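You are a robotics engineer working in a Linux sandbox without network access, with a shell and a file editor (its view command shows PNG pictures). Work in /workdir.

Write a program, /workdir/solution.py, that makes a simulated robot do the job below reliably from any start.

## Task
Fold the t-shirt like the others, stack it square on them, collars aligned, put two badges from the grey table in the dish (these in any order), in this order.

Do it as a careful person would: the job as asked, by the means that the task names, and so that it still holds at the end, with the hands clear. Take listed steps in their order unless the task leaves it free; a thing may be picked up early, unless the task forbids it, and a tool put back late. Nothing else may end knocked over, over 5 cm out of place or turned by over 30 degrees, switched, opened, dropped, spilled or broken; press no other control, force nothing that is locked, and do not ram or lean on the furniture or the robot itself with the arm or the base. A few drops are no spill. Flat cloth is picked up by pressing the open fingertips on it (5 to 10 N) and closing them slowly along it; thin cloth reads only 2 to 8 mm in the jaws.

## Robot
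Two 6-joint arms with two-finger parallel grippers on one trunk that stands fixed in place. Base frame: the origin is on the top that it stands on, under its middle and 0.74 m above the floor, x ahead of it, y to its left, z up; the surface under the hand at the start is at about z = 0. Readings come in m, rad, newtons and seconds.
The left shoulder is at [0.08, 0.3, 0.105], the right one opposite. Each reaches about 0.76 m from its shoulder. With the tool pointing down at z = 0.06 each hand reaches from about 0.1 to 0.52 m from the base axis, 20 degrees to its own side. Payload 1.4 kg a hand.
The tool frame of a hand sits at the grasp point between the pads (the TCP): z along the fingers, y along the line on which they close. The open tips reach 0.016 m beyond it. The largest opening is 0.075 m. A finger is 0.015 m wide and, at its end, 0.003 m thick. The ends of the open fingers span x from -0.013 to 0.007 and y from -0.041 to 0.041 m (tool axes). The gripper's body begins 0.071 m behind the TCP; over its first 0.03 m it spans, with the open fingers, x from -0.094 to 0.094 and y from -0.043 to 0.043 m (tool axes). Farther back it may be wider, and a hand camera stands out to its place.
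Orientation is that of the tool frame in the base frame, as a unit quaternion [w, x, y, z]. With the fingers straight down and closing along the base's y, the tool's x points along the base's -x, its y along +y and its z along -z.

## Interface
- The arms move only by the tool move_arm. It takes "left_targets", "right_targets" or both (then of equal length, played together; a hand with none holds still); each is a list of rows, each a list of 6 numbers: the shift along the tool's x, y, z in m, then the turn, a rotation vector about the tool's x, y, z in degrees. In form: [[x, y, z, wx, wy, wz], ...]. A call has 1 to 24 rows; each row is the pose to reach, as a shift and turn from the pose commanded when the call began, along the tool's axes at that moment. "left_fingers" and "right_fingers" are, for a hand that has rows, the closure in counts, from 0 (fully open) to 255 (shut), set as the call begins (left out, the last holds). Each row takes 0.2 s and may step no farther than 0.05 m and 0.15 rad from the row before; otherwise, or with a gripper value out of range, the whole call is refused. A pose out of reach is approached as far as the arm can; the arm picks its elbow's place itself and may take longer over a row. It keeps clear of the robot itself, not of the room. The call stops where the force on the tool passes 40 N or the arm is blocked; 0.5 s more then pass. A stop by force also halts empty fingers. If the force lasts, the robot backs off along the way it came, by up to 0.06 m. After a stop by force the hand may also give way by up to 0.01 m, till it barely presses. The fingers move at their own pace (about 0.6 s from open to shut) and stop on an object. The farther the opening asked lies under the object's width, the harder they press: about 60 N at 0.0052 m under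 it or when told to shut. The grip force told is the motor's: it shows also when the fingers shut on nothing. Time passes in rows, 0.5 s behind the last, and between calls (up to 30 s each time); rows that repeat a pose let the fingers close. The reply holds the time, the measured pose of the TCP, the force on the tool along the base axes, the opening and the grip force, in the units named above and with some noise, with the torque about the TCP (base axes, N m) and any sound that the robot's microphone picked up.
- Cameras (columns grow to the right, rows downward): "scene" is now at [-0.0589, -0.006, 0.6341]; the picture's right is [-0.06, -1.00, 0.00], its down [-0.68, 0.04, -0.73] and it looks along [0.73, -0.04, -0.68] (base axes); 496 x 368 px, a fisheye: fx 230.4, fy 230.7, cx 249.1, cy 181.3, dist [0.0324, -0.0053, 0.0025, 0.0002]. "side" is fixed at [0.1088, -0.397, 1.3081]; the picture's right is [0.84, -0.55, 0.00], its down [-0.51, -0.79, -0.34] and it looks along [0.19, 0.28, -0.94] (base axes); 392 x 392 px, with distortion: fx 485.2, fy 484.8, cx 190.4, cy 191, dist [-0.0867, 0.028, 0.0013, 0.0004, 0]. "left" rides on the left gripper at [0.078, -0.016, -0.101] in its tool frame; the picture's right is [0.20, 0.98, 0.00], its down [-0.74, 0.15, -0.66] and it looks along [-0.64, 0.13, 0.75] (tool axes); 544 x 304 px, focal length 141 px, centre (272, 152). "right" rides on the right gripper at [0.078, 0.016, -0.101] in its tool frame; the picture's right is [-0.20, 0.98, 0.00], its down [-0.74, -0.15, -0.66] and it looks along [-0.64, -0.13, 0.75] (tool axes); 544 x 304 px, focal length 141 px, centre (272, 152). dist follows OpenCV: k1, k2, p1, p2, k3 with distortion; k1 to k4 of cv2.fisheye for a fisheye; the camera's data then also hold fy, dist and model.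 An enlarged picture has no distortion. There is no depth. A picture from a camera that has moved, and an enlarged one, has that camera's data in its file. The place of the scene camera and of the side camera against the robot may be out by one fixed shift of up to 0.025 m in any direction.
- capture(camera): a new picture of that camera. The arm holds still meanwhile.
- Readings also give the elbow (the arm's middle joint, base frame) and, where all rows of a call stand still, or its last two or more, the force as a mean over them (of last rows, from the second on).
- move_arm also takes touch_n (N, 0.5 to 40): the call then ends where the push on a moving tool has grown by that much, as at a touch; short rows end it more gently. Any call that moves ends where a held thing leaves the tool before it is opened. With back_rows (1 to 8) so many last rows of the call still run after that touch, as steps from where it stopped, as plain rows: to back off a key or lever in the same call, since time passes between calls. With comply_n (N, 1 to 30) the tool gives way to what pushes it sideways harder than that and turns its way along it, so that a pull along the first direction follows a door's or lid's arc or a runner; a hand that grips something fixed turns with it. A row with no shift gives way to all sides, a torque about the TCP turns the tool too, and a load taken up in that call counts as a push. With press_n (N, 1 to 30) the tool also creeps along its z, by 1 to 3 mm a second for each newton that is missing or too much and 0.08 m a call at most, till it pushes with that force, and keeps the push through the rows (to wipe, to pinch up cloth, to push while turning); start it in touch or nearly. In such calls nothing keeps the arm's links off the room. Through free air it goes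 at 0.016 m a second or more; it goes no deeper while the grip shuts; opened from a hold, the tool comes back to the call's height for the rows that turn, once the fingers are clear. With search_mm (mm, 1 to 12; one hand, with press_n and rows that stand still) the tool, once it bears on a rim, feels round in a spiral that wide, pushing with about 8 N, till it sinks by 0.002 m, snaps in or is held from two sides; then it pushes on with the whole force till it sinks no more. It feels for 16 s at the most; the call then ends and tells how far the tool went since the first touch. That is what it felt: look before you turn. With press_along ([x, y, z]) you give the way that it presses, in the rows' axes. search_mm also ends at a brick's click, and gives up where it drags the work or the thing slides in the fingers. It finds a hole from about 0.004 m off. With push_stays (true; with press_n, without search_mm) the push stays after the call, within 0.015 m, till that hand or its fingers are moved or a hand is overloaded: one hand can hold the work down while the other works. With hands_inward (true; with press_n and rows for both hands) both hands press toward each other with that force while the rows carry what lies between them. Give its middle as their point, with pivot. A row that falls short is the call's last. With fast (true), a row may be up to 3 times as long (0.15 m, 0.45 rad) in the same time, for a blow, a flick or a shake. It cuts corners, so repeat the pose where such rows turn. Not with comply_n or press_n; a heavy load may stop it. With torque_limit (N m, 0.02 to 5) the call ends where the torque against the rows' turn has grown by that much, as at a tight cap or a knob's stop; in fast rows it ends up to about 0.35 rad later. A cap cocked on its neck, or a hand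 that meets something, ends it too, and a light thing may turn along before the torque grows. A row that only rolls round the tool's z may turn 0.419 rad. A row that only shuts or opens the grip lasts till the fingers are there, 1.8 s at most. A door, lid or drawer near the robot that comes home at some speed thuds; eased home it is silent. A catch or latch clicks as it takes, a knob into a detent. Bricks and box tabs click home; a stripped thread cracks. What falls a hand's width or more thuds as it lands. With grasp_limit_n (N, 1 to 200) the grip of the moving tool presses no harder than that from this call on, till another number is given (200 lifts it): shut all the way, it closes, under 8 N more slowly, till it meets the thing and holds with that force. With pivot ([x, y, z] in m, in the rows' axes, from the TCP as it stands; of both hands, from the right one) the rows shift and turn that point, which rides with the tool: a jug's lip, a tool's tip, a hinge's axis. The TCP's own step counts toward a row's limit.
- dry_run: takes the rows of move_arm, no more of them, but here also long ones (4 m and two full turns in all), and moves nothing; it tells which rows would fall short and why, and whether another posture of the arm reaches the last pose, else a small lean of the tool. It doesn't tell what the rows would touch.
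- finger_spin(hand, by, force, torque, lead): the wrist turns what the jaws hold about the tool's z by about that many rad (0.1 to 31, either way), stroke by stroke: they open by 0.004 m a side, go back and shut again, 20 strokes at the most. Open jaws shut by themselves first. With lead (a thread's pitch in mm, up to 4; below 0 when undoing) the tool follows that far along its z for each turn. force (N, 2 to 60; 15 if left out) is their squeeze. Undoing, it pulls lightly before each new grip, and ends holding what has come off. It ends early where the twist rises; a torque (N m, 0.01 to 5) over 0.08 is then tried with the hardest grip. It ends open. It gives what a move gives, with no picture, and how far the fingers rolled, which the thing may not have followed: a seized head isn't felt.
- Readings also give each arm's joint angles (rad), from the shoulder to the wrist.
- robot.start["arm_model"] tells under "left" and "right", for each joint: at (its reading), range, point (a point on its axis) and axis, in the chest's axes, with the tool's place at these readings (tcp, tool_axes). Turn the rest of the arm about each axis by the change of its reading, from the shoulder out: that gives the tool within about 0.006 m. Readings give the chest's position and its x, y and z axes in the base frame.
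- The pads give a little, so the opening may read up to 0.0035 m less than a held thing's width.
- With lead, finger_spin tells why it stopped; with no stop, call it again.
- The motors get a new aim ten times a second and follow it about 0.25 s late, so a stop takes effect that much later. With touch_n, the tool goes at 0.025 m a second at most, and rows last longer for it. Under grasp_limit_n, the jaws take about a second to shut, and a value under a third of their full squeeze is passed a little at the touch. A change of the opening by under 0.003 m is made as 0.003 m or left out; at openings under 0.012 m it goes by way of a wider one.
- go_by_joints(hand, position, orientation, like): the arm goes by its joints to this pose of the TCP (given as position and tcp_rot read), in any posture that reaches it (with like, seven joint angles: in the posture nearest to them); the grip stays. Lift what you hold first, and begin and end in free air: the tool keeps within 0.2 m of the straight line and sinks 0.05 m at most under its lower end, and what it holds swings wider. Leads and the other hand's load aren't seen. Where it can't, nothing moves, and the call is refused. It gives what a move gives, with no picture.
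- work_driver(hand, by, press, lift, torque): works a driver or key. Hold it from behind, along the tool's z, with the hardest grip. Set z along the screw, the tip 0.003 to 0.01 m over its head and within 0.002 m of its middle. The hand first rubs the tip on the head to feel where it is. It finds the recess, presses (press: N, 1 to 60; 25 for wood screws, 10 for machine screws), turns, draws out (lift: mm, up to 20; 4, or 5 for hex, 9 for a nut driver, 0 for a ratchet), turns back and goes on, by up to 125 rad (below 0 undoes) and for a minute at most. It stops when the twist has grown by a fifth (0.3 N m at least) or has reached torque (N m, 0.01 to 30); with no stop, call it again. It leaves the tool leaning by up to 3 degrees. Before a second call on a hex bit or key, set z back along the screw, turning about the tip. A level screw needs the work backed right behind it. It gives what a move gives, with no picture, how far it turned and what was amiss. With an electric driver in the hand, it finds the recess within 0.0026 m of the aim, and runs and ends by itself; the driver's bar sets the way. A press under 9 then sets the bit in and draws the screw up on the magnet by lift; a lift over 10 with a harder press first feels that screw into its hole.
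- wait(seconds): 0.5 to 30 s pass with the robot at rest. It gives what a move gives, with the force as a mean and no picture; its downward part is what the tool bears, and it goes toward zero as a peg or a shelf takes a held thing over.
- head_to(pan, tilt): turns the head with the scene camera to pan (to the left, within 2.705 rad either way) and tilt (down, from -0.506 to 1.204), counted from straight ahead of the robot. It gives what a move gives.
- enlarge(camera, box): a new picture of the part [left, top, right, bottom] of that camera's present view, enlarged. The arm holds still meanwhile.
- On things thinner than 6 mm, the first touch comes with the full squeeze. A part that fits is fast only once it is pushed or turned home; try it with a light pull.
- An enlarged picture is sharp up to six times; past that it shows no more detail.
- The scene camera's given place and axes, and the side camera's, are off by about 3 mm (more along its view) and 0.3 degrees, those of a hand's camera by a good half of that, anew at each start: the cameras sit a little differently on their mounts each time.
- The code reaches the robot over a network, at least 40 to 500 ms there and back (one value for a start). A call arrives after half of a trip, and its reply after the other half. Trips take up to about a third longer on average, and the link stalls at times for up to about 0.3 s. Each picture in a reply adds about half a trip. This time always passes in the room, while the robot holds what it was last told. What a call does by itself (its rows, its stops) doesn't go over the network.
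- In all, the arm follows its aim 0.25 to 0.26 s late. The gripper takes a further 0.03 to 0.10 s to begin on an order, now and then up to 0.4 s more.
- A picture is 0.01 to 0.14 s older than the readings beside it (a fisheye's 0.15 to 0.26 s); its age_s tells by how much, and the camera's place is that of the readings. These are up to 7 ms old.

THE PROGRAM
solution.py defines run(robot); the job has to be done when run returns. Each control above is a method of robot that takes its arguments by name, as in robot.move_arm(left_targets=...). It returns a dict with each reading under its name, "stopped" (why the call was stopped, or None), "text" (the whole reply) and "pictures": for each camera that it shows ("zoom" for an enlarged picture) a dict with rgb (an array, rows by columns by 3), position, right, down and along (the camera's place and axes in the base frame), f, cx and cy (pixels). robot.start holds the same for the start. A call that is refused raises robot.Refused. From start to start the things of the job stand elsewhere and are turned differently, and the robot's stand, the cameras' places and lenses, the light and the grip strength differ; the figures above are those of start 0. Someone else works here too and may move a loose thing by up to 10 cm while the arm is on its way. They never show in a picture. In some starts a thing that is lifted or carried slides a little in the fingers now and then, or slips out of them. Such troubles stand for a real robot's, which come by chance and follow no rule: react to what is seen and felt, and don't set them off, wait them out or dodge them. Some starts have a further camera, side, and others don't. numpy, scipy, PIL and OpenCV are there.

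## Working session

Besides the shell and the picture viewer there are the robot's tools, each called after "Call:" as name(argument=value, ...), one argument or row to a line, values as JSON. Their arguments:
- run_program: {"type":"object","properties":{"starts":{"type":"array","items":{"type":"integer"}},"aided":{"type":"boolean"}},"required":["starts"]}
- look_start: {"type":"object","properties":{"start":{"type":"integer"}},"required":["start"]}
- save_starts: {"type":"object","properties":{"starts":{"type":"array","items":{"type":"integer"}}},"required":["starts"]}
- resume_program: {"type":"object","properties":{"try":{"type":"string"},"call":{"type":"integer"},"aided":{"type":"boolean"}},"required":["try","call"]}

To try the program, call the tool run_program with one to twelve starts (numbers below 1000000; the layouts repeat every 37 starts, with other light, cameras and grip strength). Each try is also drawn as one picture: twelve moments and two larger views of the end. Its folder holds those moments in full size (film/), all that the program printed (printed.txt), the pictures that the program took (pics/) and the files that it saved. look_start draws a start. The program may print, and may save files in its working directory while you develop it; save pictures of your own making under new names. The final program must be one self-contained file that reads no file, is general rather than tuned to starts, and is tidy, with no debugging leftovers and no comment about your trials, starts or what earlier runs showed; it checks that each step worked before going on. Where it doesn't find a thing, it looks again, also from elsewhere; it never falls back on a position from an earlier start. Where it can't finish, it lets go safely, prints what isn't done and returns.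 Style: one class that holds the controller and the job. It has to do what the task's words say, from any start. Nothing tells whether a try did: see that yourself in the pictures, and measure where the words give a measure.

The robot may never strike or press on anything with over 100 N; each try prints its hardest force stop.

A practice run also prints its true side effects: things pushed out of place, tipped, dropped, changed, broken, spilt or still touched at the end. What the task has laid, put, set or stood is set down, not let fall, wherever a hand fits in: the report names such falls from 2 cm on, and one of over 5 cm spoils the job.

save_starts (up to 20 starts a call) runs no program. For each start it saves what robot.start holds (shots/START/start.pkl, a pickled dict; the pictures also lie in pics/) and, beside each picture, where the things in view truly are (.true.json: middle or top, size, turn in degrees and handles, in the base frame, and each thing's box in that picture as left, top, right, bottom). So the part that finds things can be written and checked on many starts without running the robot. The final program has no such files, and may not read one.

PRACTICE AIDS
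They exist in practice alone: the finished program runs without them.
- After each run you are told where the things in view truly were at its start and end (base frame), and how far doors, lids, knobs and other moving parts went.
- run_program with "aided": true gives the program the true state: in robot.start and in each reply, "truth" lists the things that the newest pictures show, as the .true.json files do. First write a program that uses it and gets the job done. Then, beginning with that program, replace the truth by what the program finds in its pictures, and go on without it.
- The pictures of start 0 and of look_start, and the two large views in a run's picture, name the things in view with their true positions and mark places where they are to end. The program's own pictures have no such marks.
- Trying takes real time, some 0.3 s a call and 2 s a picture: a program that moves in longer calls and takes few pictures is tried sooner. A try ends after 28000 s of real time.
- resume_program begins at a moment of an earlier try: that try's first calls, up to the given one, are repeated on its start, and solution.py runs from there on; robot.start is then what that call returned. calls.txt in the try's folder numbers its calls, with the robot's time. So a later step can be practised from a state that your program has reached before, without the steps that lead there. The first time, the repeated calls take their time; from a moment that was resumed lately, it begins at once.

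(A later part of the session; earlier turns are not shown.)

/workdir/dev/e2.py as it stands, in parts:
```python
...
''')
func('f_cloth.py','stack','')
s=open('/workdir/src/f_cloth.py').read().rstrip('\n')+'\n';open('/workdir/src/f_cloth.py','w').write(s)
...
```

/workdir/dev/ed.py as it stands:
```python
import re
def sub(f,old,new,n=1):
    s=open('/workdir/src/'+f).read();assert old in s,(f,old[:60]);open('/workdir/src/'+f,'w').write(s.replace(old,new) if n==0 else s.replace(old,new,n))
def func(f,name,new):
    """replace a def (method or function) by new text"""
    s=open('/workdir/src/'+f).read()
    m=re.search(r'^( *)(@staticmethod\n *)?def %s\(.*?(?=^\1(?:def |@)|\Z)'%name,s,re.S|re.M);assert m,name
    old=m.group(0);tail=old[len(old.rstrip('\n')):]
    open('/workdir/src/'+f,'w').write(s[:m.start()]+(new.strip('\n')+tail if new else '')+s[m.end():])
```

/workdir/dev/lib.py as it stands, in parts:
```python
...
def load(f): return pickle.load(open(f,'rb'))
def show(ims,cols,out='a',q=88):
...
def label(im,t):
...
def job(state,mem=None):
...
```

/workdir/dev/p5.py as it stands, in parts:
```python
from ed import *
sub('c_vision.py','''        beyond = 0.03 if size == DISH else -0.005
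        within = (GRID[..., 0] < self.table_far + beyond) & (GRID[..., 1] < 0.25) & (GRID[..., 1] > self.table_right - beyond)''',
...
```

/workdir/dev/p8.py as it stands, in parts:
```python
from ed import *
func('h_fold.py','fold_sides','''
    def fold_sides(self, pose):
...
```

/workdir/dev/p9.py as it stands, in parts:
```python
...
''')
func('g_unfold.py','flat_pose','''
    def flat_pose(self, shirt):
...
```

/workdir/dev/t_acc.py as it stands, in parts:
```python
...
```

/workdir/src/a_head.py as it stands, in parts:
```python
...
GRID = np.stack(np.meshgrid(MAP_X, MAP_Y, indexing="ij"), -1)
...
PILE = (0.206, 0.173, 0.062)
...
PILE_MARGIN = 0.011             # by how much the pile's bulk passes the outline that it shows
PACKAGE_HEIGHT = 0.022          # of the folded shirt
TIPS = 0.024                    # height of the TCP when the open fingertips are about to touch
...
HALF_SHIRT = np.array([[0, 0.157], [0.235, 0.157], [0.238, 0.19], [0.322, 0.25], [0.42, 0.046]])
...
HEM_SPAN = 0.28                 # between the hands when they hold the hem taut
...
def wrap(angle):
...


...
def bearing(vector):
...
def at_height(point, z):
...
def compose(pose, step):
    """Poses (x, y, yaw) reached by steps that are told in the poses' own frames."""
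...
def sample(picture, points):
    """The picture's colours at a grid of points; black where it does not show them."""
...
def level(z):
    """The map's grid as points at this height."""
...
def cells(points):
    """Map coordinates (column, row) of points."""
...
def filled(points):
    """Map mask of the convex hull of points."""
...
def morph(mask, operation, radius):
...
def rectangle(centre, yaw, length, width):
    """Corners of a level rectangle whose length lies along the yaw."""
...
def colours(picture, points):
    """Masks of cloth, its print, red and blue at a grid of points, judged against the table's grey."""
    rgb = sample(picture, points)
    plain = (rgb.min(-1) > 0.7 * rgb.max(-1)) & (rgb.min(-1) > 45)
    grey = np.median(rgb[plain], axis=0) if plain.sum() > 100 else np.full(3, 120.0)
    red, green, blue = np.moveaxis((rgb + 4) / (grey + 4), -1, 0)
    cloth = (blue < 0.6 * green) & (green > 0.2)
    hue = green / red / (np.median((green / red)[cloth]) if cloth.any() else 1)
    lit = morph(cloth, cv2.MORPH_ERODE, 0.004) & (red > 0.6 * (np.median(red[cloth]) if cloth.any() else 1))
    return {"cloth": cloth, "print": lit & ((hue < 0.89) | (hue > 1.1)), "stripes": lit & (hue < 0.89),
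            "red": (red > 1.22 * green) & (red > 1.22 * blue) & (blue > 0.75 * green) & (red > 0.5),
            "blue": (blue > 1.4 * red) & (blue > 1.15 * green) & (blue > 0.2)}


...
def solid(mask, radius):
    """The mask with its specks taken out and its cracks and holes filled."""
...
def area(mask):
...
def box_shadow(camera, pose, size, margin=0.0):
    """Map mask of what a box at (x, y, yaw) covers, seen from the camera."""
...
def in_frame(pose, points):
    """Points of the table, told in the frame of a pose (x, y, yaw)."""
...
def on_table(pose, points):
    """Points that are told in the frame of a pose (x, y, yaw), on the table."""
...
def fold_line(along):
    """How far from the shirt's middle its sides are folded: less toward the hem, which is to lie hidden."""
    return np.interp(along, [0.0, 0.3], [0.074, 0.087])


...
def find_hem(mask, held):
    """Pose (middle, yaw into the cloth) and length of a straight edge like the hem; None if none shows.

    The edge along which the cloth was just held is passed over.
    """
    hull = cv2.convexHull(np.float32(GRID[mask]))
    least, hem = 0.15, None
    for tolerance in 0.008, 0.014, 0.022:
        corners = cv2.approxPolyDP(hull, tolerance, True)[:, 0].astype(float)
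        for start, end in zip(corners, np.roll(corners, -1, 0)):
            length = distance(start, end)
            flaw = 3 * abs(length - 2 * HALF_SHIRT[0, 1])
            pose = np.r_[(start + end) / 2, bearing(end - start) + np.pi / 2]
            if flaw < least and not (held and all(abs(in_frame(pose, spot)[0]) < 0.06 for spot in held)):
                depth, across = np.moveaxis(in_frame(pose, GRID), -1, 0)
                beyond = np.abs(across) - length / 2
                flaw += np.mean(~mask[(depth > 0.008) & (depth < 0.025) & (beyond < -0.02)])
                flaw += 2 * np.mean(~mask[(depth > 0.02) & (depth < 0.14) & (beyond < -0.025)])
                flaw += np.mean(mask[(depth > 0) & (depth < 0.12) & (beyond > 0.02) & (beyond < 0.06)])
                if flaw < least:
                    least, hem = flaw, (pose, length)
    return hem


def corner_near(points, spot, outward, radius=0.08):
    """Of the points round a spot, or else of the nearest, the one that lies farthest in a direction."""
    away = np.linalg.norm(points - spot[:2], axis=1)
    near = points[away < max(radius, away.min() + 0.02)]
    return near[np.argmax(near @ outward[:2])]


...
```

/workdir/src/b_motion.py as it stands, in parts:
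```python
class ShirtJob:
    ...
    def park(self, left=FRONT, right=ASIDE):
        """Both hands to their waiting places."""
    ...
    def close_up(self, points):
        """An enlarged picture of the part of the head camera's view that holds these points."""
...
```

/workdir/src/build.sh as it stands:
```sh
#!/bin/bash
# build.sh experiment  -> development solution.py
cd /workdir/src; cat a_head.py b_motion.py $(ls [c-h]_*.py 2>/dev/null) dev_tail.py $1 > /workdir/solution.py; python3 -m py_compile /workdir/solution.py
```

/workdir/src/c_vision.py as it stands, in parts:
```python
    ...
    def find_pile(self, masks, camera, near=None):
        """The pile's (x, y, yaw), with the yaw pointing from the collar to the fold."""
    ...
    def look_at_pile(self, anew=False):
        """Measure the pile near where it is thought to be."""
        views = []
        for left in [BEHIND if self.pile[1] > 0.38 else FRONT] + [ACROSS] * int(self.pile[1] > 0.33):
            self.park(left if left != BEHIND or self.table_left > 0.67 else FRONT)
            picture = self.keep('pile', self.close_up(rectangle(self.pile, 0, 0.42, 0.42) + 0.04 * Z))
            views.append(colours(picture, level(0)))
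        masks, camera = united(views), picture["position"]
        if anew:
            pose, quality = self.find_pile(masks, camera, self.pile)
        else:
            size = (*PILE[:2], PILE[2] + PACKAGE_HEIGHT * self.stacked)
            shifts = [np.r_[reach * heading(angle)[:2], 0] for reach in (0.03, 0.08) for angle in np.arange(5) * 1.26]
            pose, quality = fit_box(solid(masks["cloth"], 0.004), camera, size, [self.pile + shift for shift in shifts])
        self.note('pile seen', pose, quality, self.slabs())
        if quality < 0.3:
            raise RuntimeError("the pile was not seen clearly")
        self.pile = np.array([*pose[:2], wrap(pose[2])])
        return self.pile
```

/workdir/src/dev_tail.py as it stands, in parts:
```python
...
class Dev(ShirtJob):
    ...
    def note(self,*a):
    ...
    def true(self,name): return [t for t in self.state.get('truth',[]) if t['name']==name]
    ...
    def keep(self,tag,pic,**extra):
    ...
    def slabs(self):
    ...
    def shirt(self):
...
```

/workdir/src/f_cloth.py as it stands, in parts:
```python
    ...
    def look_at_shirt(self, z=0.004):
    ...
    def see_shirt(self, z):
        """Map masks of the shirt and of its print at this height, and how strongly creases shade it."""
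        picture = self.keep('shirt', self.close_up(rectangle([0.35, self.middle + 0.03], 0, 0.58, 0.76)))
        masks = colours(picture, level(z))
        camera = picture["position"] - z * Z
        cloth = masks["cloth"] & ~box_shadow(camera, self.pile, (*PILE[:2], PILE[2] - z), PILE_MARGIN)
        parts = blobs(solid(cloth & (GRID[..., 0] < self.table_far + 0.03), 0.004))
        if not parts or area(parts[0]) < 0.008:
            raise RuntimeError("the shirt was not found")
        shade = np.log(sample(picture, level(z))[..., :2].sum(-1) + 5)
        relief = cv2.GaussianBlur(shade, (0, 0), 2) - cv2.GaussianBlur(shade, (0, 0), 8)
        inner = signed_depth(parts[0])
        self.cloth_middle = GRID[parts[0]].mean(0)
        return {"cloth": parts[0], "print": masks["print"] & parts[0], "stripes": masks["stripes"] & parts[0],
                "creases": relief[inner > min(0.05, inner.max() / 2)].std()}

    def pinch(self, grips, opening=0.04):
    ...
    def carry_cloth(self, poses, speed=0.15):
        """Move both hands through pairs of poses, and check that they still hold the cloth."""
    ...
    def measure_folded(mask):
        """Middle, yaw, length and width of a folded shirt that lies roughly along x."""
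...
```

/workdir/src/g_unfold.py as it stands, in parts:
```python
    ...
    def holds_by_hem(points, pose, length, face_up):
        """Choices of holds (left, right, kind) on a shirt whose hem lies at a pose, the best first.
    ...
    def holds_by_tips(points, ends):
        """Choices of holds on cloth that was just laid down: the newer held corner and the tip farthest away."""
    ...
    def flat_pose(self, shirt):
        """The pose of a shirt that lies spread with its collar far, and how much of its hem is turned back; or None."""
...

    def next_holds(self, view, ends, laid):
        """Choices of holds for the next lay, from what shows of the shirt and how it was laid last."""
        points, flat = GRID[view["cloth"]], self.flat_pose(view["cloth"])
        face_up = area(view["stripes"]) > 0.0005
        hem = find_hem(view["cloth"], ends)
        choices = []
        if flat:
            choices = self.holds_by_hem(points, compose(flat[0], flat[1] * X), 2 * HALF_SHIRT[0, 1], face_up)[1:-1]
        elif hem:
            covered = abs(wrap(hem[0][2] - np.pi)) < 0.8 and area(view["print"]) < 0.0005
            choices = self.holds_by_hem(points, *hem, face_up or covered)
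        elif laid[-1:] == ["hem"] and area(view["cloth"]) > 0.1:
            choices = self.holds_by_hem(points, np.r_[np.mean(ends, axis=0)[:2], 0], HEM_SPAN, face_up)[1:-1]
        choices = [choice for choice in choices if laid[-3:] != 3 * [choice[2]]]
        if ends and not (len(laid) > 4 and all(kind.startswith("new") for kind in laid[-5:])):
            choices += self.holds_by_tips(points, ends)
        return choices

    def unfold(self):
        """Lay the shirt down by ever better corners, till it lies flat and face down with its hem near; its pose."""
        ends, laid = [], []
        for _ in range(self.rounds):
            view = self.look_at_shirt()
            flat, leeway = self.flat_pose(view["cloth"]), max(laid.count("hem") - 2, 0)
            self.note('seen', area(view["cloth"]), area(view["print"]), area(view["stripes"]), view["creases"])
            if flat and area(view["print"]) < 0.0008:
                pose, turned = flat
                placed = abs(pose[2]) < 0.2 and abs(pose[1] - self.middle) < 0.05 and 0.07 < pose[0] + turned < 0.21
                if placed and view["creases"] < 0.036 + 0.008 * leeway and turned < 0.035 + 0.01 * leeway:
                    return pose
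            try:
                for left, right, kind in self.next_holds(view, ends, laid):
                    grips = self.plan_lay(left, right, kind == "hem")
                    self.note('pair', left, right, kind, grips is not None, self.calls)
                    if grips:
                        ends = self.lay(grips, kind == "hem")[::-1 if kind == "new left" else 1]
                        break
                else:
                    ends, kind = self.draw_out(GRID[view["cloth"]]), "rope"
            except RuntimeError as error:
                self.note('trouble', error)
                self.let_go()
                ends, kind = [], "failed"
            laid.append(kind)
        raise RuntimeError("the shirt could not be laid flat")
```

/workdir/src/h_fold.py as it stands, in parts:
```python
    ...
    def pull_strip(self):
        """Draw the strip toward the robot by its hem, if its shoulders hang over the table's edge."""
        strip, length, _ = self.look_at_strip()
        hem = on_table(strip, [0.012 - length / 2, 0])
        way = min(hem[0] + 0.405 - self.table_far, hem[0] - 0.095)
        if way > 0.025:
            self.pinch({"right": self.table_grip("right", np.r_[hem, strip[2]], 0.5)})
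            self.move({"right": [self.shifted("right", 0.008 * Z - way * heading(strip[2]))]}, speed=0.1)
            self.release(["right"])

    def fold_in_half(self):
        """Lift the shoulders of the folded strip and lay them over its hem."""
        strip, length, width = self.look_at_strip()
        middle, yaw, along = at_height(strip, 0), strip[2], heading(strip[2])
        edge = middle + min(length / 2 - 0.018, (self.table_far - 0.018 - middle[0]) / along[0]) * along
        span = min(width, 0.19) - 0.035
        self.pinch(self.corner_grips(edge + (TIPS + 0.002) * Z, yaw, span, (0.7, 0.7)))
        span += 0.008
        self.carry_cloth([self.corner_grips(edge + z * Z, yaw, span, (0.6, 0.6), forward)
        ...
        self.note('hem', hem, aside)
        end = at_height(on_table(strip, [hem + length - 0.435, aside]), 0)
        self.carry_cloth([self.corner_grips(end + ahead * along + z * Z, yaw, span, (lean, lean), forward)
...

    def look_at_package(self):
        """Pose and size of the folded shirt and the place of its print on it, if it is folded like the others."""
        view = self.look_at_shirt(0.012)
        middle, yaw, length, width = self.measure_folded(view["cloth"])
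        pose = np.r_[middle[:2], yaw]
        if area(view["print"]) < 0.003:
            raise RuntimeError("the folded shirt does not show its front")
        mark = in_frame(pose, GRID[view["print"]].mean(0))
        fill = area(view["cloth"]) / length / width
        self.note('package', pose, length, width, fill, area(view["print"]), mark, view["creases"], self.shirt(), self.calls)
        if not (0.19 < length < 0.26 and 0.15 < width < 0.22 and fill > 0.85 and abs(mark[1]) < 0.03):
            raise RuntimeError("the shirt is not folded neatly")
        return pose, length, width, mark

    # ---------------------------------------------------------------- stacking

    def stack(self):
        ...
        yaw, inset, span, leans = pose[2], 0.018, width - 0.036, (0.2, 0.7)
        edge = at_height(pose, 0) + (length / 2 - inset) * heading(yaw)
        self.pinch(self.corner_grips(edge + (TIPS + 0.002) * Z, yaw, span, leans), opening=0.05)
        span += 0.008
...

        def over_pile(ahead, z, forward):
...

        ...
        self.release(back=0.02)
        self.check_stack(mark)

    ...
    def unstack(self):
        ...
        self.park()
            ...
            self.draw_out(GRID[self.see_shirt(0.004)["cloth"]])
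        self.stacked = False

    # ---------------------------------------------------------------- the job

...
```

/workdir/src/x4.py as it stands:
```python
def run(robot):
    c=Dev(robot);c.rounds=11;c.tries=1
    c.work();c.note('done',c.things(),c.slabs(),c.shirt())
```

```bash
cd /workdir/dev; cat > p10.py <<'EOF'
from ed import *
sub('a_head.py','least, hem = 0.15, None','least, hem = 0.27, None')
sub('a_head.py','''            flaw = 3 * abs(length - 2 * HALF_SHIRT[0, 1])
''','''            flaw = max(3 * (length - 2 * HALF_SHIRT[0, 1]), 1.5 * (2 * HALF_SHIRT[0, 1] - length)) + (length < 0.19)
''')
sub('a_head.py','(depth > 0.02) & (depth < 0.14) & (beyond < -0.025)','(depth > 0.02) & (depth < 0.22) & (beyond < -0.025)')
sub('a_head.py','[0.074, 0.087]','[0.072, 0.085]')
sub('a_head.py','''def corner_near(''','''def print_pose(masks, within):
    """Pose of the shirt's print: the middle of its letters, and the yaw from these to its stripes."""
    stripes, letters = (morph(mask & within, cv2.MORPH_OPEN, 0.002) for mask in (masks["stripes"], masks["letters"]))
    if area(stripes) < 0.0006 or area(letters) < 0.0008:
        raise RuntimeError("the shirt's print does not show")
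    middle = GRID[letters].mean(0)
    return np.r_[middle, bearing(GRID[stripes].mean(0) - middle)]


def relative(pose, other):
    """Another pose, told in the frame of a pose."""
    return np.r_[in_frame(pose, other), wrap(other[2] - pose[2])]


def corner_near(''')
sub('a_head.py','''    return {"cloth": cloth, "print": lit & ((hue < 0.89) | (hue > 1.1)), "stripes": lit & (hue < 0.89),
''','''    stripes, letters = lit & (hue < 0.89), lit & (hue > 1.1)
    return {"cloth": cloth, "stripes": stripes, "letters": letters, "print": stripes | letters,
''')
sub('f_cloth.py','''        return {"cloth": parts[0], "print": masks["print"] & parts[0], "stripes": masks["stripes"] & parts[0],
                "creases": relief[inner > min(0.05, inner.max() / 2)].std()}
''','''        return {**{name: mask & parts[0] for name, mask in masks.items()}, "cloth": parts[0],
                "creases": relief[inner > min(0.05, inner.max() / 2)].std()}
''')
func('g_unfold.py','next_holds','''
    def next_holds(self, view, flat, ends, laid):
        """Choices of holds for the next lay, from what shows of the shirt and how it was laid last."""
        points, face_up = GRID[view["cloth"]], area(view["stripes"]) > 0.0005
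        hem = find_hem(view["cloth"], ends)
        choices = []
        if flat:
            choices = self.holds_by_hem(points, compose(flat[0], flat[1] * X), 2 * HALF_SHIRT[0, 1], face_up)[1:-1]
        elif laid[-1:] == ["hem"] and area(view["cloth"]) > 0.1 and not (hem and hem[0][0] < self.table_far - 0.02):
            choices = self.holds_by_hem(points, np.r_[np.mean(ends, axis=0)[:2], 0], HEM_SPAN, face_up)[1:-1]
        elif hem:
            covered = abs(wrap(hem[0][2] - np.pi)) < 0.8 and area(view["print"]) < 0.0005
            choices = self.holds_by_hem(points, *hem, face_up or covered)
        choices = [choice for choice in choices if laid[-3:] != 3 * [choice[2]]]
        if ends and not (len(laid) > 4 and all(kind.startswith("new") for kind in laid[-5:])):
            choices += self.holds_by_tips(points, ends)
        return choices
''')
sub('g_unfold.py','''flat, leeway = self.flat_pose(view["cloth"]), max(laid.count("hem") - 2, 0)''','''flat, leeway = laid[-1:] == ["hem"] and self.flat_pose(view["cloth"]), max(laid.count("hem") - 2, 0)''')
sub('g_unfold.py','''abs(pose[1] - self.middle) < 0.05 and 0.07 < pose[0] + turned < 0.21
                if placed and view["creases"] < 0.036 + 0.008 * leeway''','''abs(pose[1] - self.middle) < 0.05 and pose[0] < min(0.21, self.table_far - 0.345)
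                if placed and view["creases"] < 0.04 + 0.008 * leeway''')
sub('g_unfold.py','self.next_holds(view, ends, laid)','self.next_holds(view, flat, ends, laid)')
sub('h_fold.py','''        way = min(hem[0] + 0.405 - self.table_far, hem[0] - 0.095)
        if way > 0.025:
''','''        way = min(hem[0] + 0.425 - self.table_far, hem[0] - 0.095)
        if way > 0.02:
''')
sub('h_fold.py','''        end = at_height(on_table(strip, [hem + length - 0.435, aside]), 0)''','''        end = at_height(on_table(strip, [hem + length - 0.436, aside]), 0)''')
func('h_fold.py','look_at_package','''
    def look_at_package(self):
        """Pose, length and width of the folded shirt and the pose of its print, if it is folded like the others."""
        view = self.look_at_shirt(0.012)
        middle, yaw, length, width = self.measure_folded(view["cloth"])
        pose, mark = np.r_[middle[:2], yaw], print_pose(view, view["cloth"])
        local = in_frame(pose, GRID[view["cloth"]])
        stations = np.arange(0.045 - length / 2, length / 2 - 0.01, 0.01)
        sides = np.array([np.abs(np.percentile(local[np.abs(local[:, 0] - along) < 0.006, 1], [0, 100])) for along in stations])
        bulge = np.max(sides.max(0) - np.median(sides, axis=0))
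        fill, (ahead, aside, skew) = area(view["cloth"]) / length / width, relative(pose, mark)
        self.note('package', pose, length, width, 'fill', fill, 'bulge', bulge, 'letters', ahead + length / 2, aside, skew, area(view["stripes"]), area(view["letters"]), self.shirt(), self.calls)
        if not (0.19 < length < 0.26 and 0.15 < width < 0.22 and fill > 0.85 and abs(aside) < 0.03 and bulge < 0.03):
            raise RuntimeError("the shirt is not folded neatly")
        return pose, length, width, mark
''')
sub('h_fold.py','length / 2 - inset\n        self.carry_cloth([over_pile(near - 0.015','length / 2 - inset - 0.016\n        self.carry_cloth([over_pile(near - 0.015')
sub('h_fold.py','self.check_stack(mark)','self.check_stack(relative(mark, pose))')
func('h_fold.py','check_stack','''
    def check_stack(self, middle):
        """See that the shirt, whose middle lies so against its print, is square on the pile, with nothing hanging down."""
        self.park()
        picture = self.keep('stack', self.close_up(rectangle(self.pile, 0, 0.4, 0.4) + 0.05 * Z))
        size = (*PILE[:2], PILE[2] + PACKAGE_HEIGHT)
        bounds = box_shadow(picture["position"], self.pile, size, PILE_MARGIN + 0.02)
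        stray = solid(colours(picture, level(0))["cloth"], 0.004) & ~bounds & (GRID[..., 0] < self.table_far + 0.08)
        mark = print_pose(colours(picture, level(size[2])), filled(rectangle(self.pile, 0, 0.3, 0.3)))
        self.pile_by_print = relative(mark, self.pile)
        offset = relative(self.pile, compose(mark, middle))
        self.note('stacked', area(stray), offset, self.pile, self.slabs(), self.shirt(), [t['centre'] for t in self.true('yellow t-shirt')])
        if area(stray) > 0.002 or np.any(np.abs(offset) > [0.04, 0.04, 0.3]):
            raise RuntimeError("the shirt does not lie square on the pile")
''')
sub('h_fold.py','''        self.stacked = False
''','''        self.stacked, self.pile_by_print = False, None
''')
sub('b_motion.py','''        self.stacked = False
''','''        self.stacked = False
        self.pile_by_print = None   # the pile's pose, told from the print of the shirt that was stacked on it
''')
sub('c_vision.py','''            views.append(colours(picture, level(0)))
''','''            views.append(colours(picture, level(0 if self.pile_by_print is None else PILE[2] + PACKAGE_HEIGHT)))
''')
sub('c_vision.py','''            pose, quality = self.find_pile(masks, camera, self.pile)
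        else:
''','''            pose, quality = self.find_pile(masks, camera, self.pile)
        elif self.pile_by_print is not None:
            pose, quality = compose(print_pose(masks, filled(rectangle(self.pile, 0, 0.36, 0.36))), self.pile_by_print), 1.0
        else:
''')
sub('h_fold.py','PACKAGE_HEIGHT','PACKAGE_HEIGHT')
sub('a_head.py','PACKAGE_HEIGHT = 0.022 ','PACKAGE_HEIGHT = 0.018 ')
EOF
python3 p10.py; echo 'def run(robot):
    c=Dev(robot);c.rounds=13;c.tries=1
    c.work();c.note("done",c.things(),c.slabs(),c.shirt());c.side()' > ../src/x4.py; ../src/build.sh x4.py; python3 - <<'EOF'
from lib import *
# print tracking against the truth
for f in sorted(glob.glob('/workdir/runs/046_start34/k*_pile.pkl'))[-9:]+glob.glob('/workdir/runs/04[36]_start*/k*_stack.pkl'):
    pic,st,mem,_=load(f);m=S.colours(pic,S.level(0.08))
    T=sorted([t for t in st['truth'] if t['name'].startswith('folded')],key=lambda t:t['centre'][2])[-1]
    tp=np.r_[T['centre'][:2],np.radians(T['yaw']-90)]
    p=S.print_pose(m,S.filled(S.rectangle(mem['pile'],0,0.36,0.36)));print(f[-22:],S.relative(tp,p).round(3),S.area(m['stripes']),S.area(m['letters']))
for f in ['046_start34/k04_shirt','043_start0/k29_shirt','044_start34/k08_shirt']+['043_start5/'+os.path.basename(g)[:-4] for g in sorted(glob.glob('/workdir/runs/043_start5/k*_shirt.pkl'))[-1:]]:
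    pic,st,mem,_=load('/workdir/runs/'+f+'.pkl');c=job(st,mem);c.close_up=lambda p:pic;c.park=lambda:0;c.shirt=lambda:0;c.calls=0;c.note=lambda *a:print(*[np.round(x,3) if not isinstance(x,str) else x for x in a])
    try:c.look_at_package()
    except RuntimeError as e:print(e)
EOF
```

```text
Traceback (most recent call last):
  File "<stdin>", line 7, in <module>
  File "/workdir/solution.py", line 312, in print_pose
    raise RuntimeError("the shirt's print does not show")
RuntimeError: the shirt's print does not show
```

```bash
cd /workdir/dev; python3 - <<'EOF'
from lib import *
ims=[]
for f in sorted(glob.glob('/workdir/runs/046_start34/k*_pile.pkl'))[-9:]+glob.glob('/workdir/runs/04[36]_start*/k*_stack.pkl')+['/workdir/runs/043_start0/k29_shirt.pkl']:
    pic,st,mem,_=load(f);z=0.012 if 'shirt' in f else 0.08;m=S.colours(pic,S.level(z))
    im=S.sample(pic,S.level(z));im2=im.copy();im2[m['stripes']]=(255,0,0);im2[m['letters']]=(0,0,255)
    c=S.cells(S.GRID[m['stripes']].mean(0)).astype(int);sl=(slice(max(c[1]-70,0),c[1]+90),slice(c[0]-80,c[0]+80))
    ims.append(label(np.vstack([im[sl],im2[sl]]),'%.4f %.4f'%(S.area(m['stripes']),S.area(m['letters']))))
show(ims,12,'a')
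EOF
```

```text
(no output)
```

View /workdir/v/a.jpg

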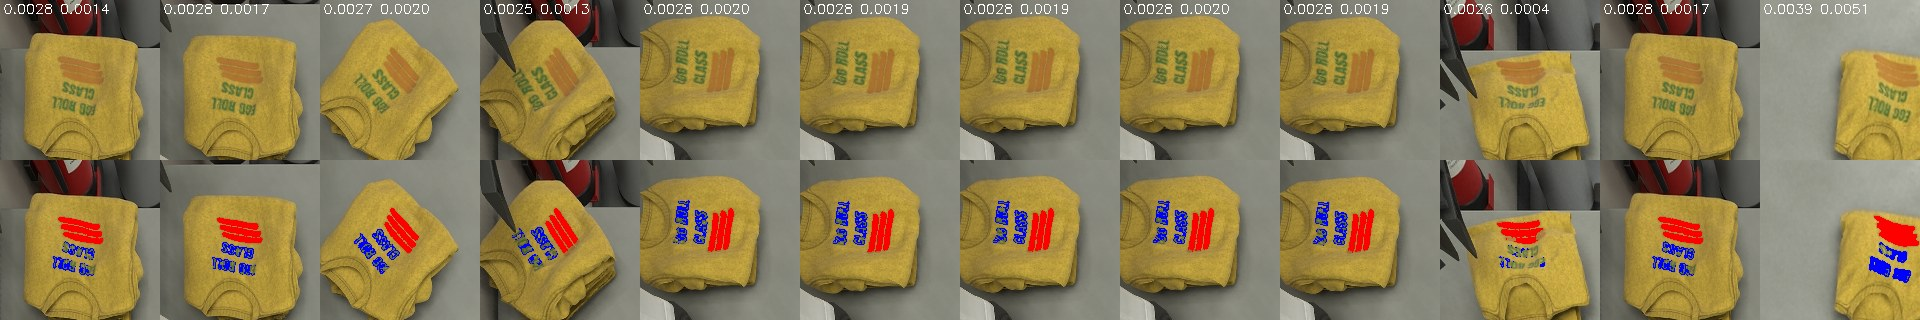

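```bash
cd /workdir/dev; python3 - <<'EOF'
from ed import *
sub('a_head.py','''    lit = morph(cloth, cv2.MORPH_ERODE, 0.004) & (red > 0.6 * (np.median(red[cloth]) if cloth.any() else 1))
    stripes, letters = lit & (hue < 0.89), lit & (hue > 1.1)
''','''    inner = morph(morph(cloth, cv2.MORPH_CLOSE, 0.006), cv2.MORPH_ERODE, 0.006)
    lit = red > 0.6 * (np.median(red[cloth]) if cloth.any() else 1)
    stripes, letters = inner & lit & (hue < 0.89), inner & (hue > 1.1) & (blue < 0.85 * green)
''')
sub('a_head.py','''    stripes, letters = (morph(mask & within, cv2.MORPH_OPEN, 0.002) for mask in (masks["stripes"], masks["letters"]))
    if area(stripes) < 0.0006 or area(letters) < 0.0008:
        raise RuntimeError("the shirt's print does not show")
''','''    stripes, letters = (morph(morph(masks[name] & within, cv2.MORPH_CLOSE, 0.006), cv2.MORPH_OPEN, 0.004)
                        for name in ("stripes", "letters"))
    if area(stripes) < 0.0006 or area(letters) < 0.001:
        raise RuntimeError("the shirt's print does not show")
''')
EOF
../src/build.sh x4.py; cat > t_print.py <<'EOF'
from lib import *
ims=[]
for f in sorted(glob.glob('/workdir/runs/046_start34/k*_pile.pkl'))[-9:]+glob.glob('/workdir/runs/04[36]_start*/k*_stack.pkl'):
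    pic,st,mem,_=load(f);m=S.colours(pic,S.level(0.08))
    T=sorted([t for t in st['truth'] if t['name'].startswith('folded')],key=lambda t:t['centre'][2])[-1]
    tp=np.r_[T['centre'][:2],np.radians(T['yaw']-90)]
    p=S.print_pose(m,S.filled(S.rectangle(tp,0,0.36,0.36)));print(f[-22:],S.relative(tp,p).round(3),S.area(m['stripes']),S.area(m['letters']))
for f in ['046_start34/k04_shirt','043_start0/k29_shirt','044_start34/k08_shirt']+['043_start5/'+os.path.basename(g)[:-4] for g in sorted(glob.glob('/workdir/runs/043_start5/k*_shirt.pkl'))[-1:]]:
    pic,st,mem,_=load('/workdir/runs/'+f+'.pkl');c=job(st,mem);c.close_up=lambda p:pic;c.park=lambda:0;c.shirt=lambda:0;c.calls=0;c.note=lambda *a:print(*[np.round(x,3) if not isinstance(x,str) else x for x in a])
    try:c.look_at_package()
    except RuntimeError as e:print(e)
EOF
python3 t_print.py; python3 t_acc.py | grep -v "^04[01]" | awk '{print $1,$3}' | tr '\n' ';'; python3 m.py a 4 480 ../runs/043_start0/k3[5-7]*.jpg ../runs/046_start34/k14_stack.jpg
```

```text
6_start34/k16_pile.pkl [ 0.002  0.009 -0.119] 0.002832 0.002712
6_start34/k17_pile.pkl [-0.     0.008 -0.11 ] 0.002848 0.00274
6_start34/k18_pile.pkl [ 0.009  0.005 -0.238] 0.00274 0.002852
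6_start34/k19_pile.pkl [ 0.01   0.005 -0.269] 0.002744 0.0029839999999999997
6_start34/k20_pile.pkl [ 0.014  0.005 -0.243] 0.002816 0.003028
6_start34/k21_pile.pkl [ 0.014  0.005 -0.247] 0.002812 0.003008
6_start34/k22_pile.pkl [ 0.014  0.005 -0.246] 0.002816 0.003008
6_start34/k23_pile.pkl [ 0.014  0.005 -0.246] 0.002812 0.002996
6_start34/k24_pile.pkl [ 0.014  0.005 -0.243] 0.00282 0.002996
3_start0/k37_stack.pkl [ 0.035 -0.002 -0.124] 0.002848 0.0020599999999999998
_start34/k14_stack.pkl [ 0.002  0.009 -0.117] 0.00284 0.002712
package [ 0.347 -0.058 -0.02 ] 0.255 0.217 fill 0.964 bulge 0.005 letters 0.114 0.001 -0.078 0.003 0.003 0 0
package [ 0.346 -0.049 -0.07 ] 0.223 0.207 fill 0.953 bulge 0.015 letters 0.127 0.003 -0.156 0.003 0.003 0 0
package [ 0.359 -0.055  0.11 ] 0.242 0.245 fill 0.908 bulge 0.013 letters 0.112 0.022 -0.302 0.003 0.003 0 0
the shirt is not folded neatly
package [ 0.284  0.055 -0.33 ] 0.157 0.171 fill 0.915 bulge 0.011 letters 0.041 -0.005 -0.019 0.003 0.003 0 0
the shirt is not folded neatly
360 ;042_start2/k20 0.0000;042_start2/k21 0.0000;042_start20/k23 0.0000;042_start20/k24 0.0000;042_start22/k22 0.0000;042_start23/k28 0.0061;042_start25/k22 0.0053;042_start7/k28 0.0000;042_start9/k26 0.0000;042_start9/k27 0.0000;043_start0/k21 0.0000;043_start0/k22 0.0000;043_start2/k22 0.0000;043_start2/k23 0.0000;043_start2/k24 0.0000;043_start2/k25 0.0000;043_start20/k26 0.0000;043_start22/k18 0.0000;043_start22/k24 0.0000;043_start22/k30 0.0000;043_start22/k31 0.0000;043_start3/k29 0.0000;043_start3/k30 0.0000;043_start34/k14 0.0000;043_start34/k15 0.0000;043_start5/k25 0.0059;043_start5/k31 0.0000;043_start5/k32 0.0000;043_start6/k20 0.0000;043_start6/k29 0.0059;
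```

View /workdir/v/a.jpg

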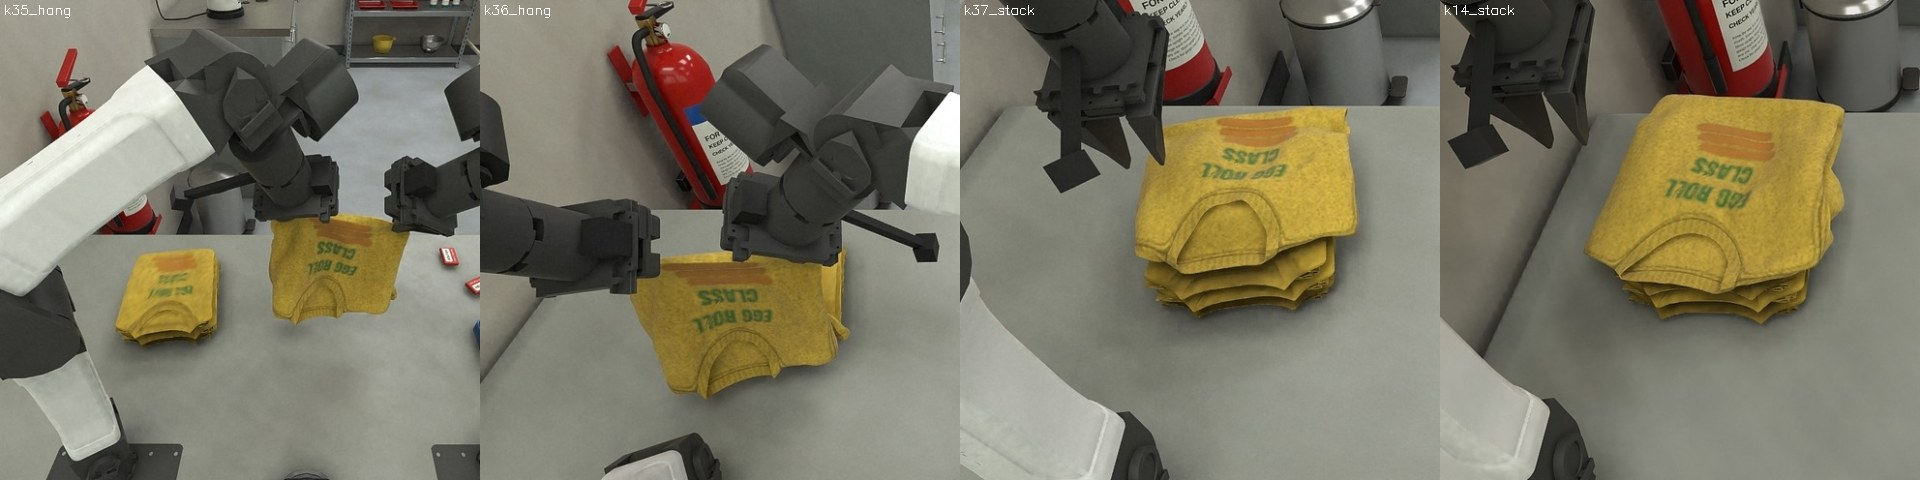

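```bash
cd /workdir; ls src dev; wc -l src/*.py solution.py; cat src/x4.py; cat src/build.sh
```

```text
dev:
cal.py
core.py
e1.py
e10.py
e11.py
e12.py
e13.py
e14.py
e15.py
e16.py
e17.py
e18.py
e19.py
e2.py
e20.py
e21.py
e22.py
e3.py
e4.py
e5.py
e6.py
e7.py
e8.py
e9.py
ed.py
edges.py
fake.py
geo.py
heap.py
hemp.py
last.sh
lay.py
lib.py
m.py
mont.py
mont2.py
o.py
p1.py
p10.py
p2.py
p3.py
p4.py
p5.py
p6.py
p7.py
p8.py
p9.py
pick.py
reach.py
res.py
seq.py
summ.py
summ2.py
t2.py
t_acc.py
t_badge.py
t_body.py
t_body2.py
t_fit.py
t_fit2.py
t_flow.py
t_hem.py
t_ik.py
t_lay.py
t_p0.py
t_pile.py
t_plan.py
t_plan2.py
t_plan3.py
t_pr.py
t_print.py
t_r2.py
t_rigid.py
t_tpl.py
t_wall.py
x11.py
x15.py
x9.py

src:
a_head.py
b_motion.py
build.sh
c_vision.py
d_things.py
dev_tail.py
e_pile.py
f_cloth.py
g_unfold.py
h_fold.py
x1.py
x2.py
x3.py
x4.py
x_survey.py
xr.py
   334 src/a_head.py
   277 src/b_motion.py
   115 src/c_vision.py
   178 src/d_things.py
    35 src/dev_tail.py
   118 src/e_pile.py
    84 src/f_cloth.py
   272 src/g_unfold.py
   221 src/h_fold.py
     8 src/x1.py
    18 src/x2.py
     5 src/x3.py
     3 src/x4.py
    19 src/x_survey.py
     6 src/xr.py
  1637 solution.py
  3330 total
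def run(robot):
    c=Dev(robot);c.rounds=13;c.tries=1
    c.work();c.note("done",c.things(),c.slabs(),c.shirt());c.side()
#!/bin/bash
# build.sh experiment  -> development solution.py
cd /workdir/src; cat a_head.py b_motion.py $(ls [c-h]_*.py 2>/dev/null) dev_tail.py $1 > /workdir/solution.py; python3 -m py_compile /workdir/solution.py
```

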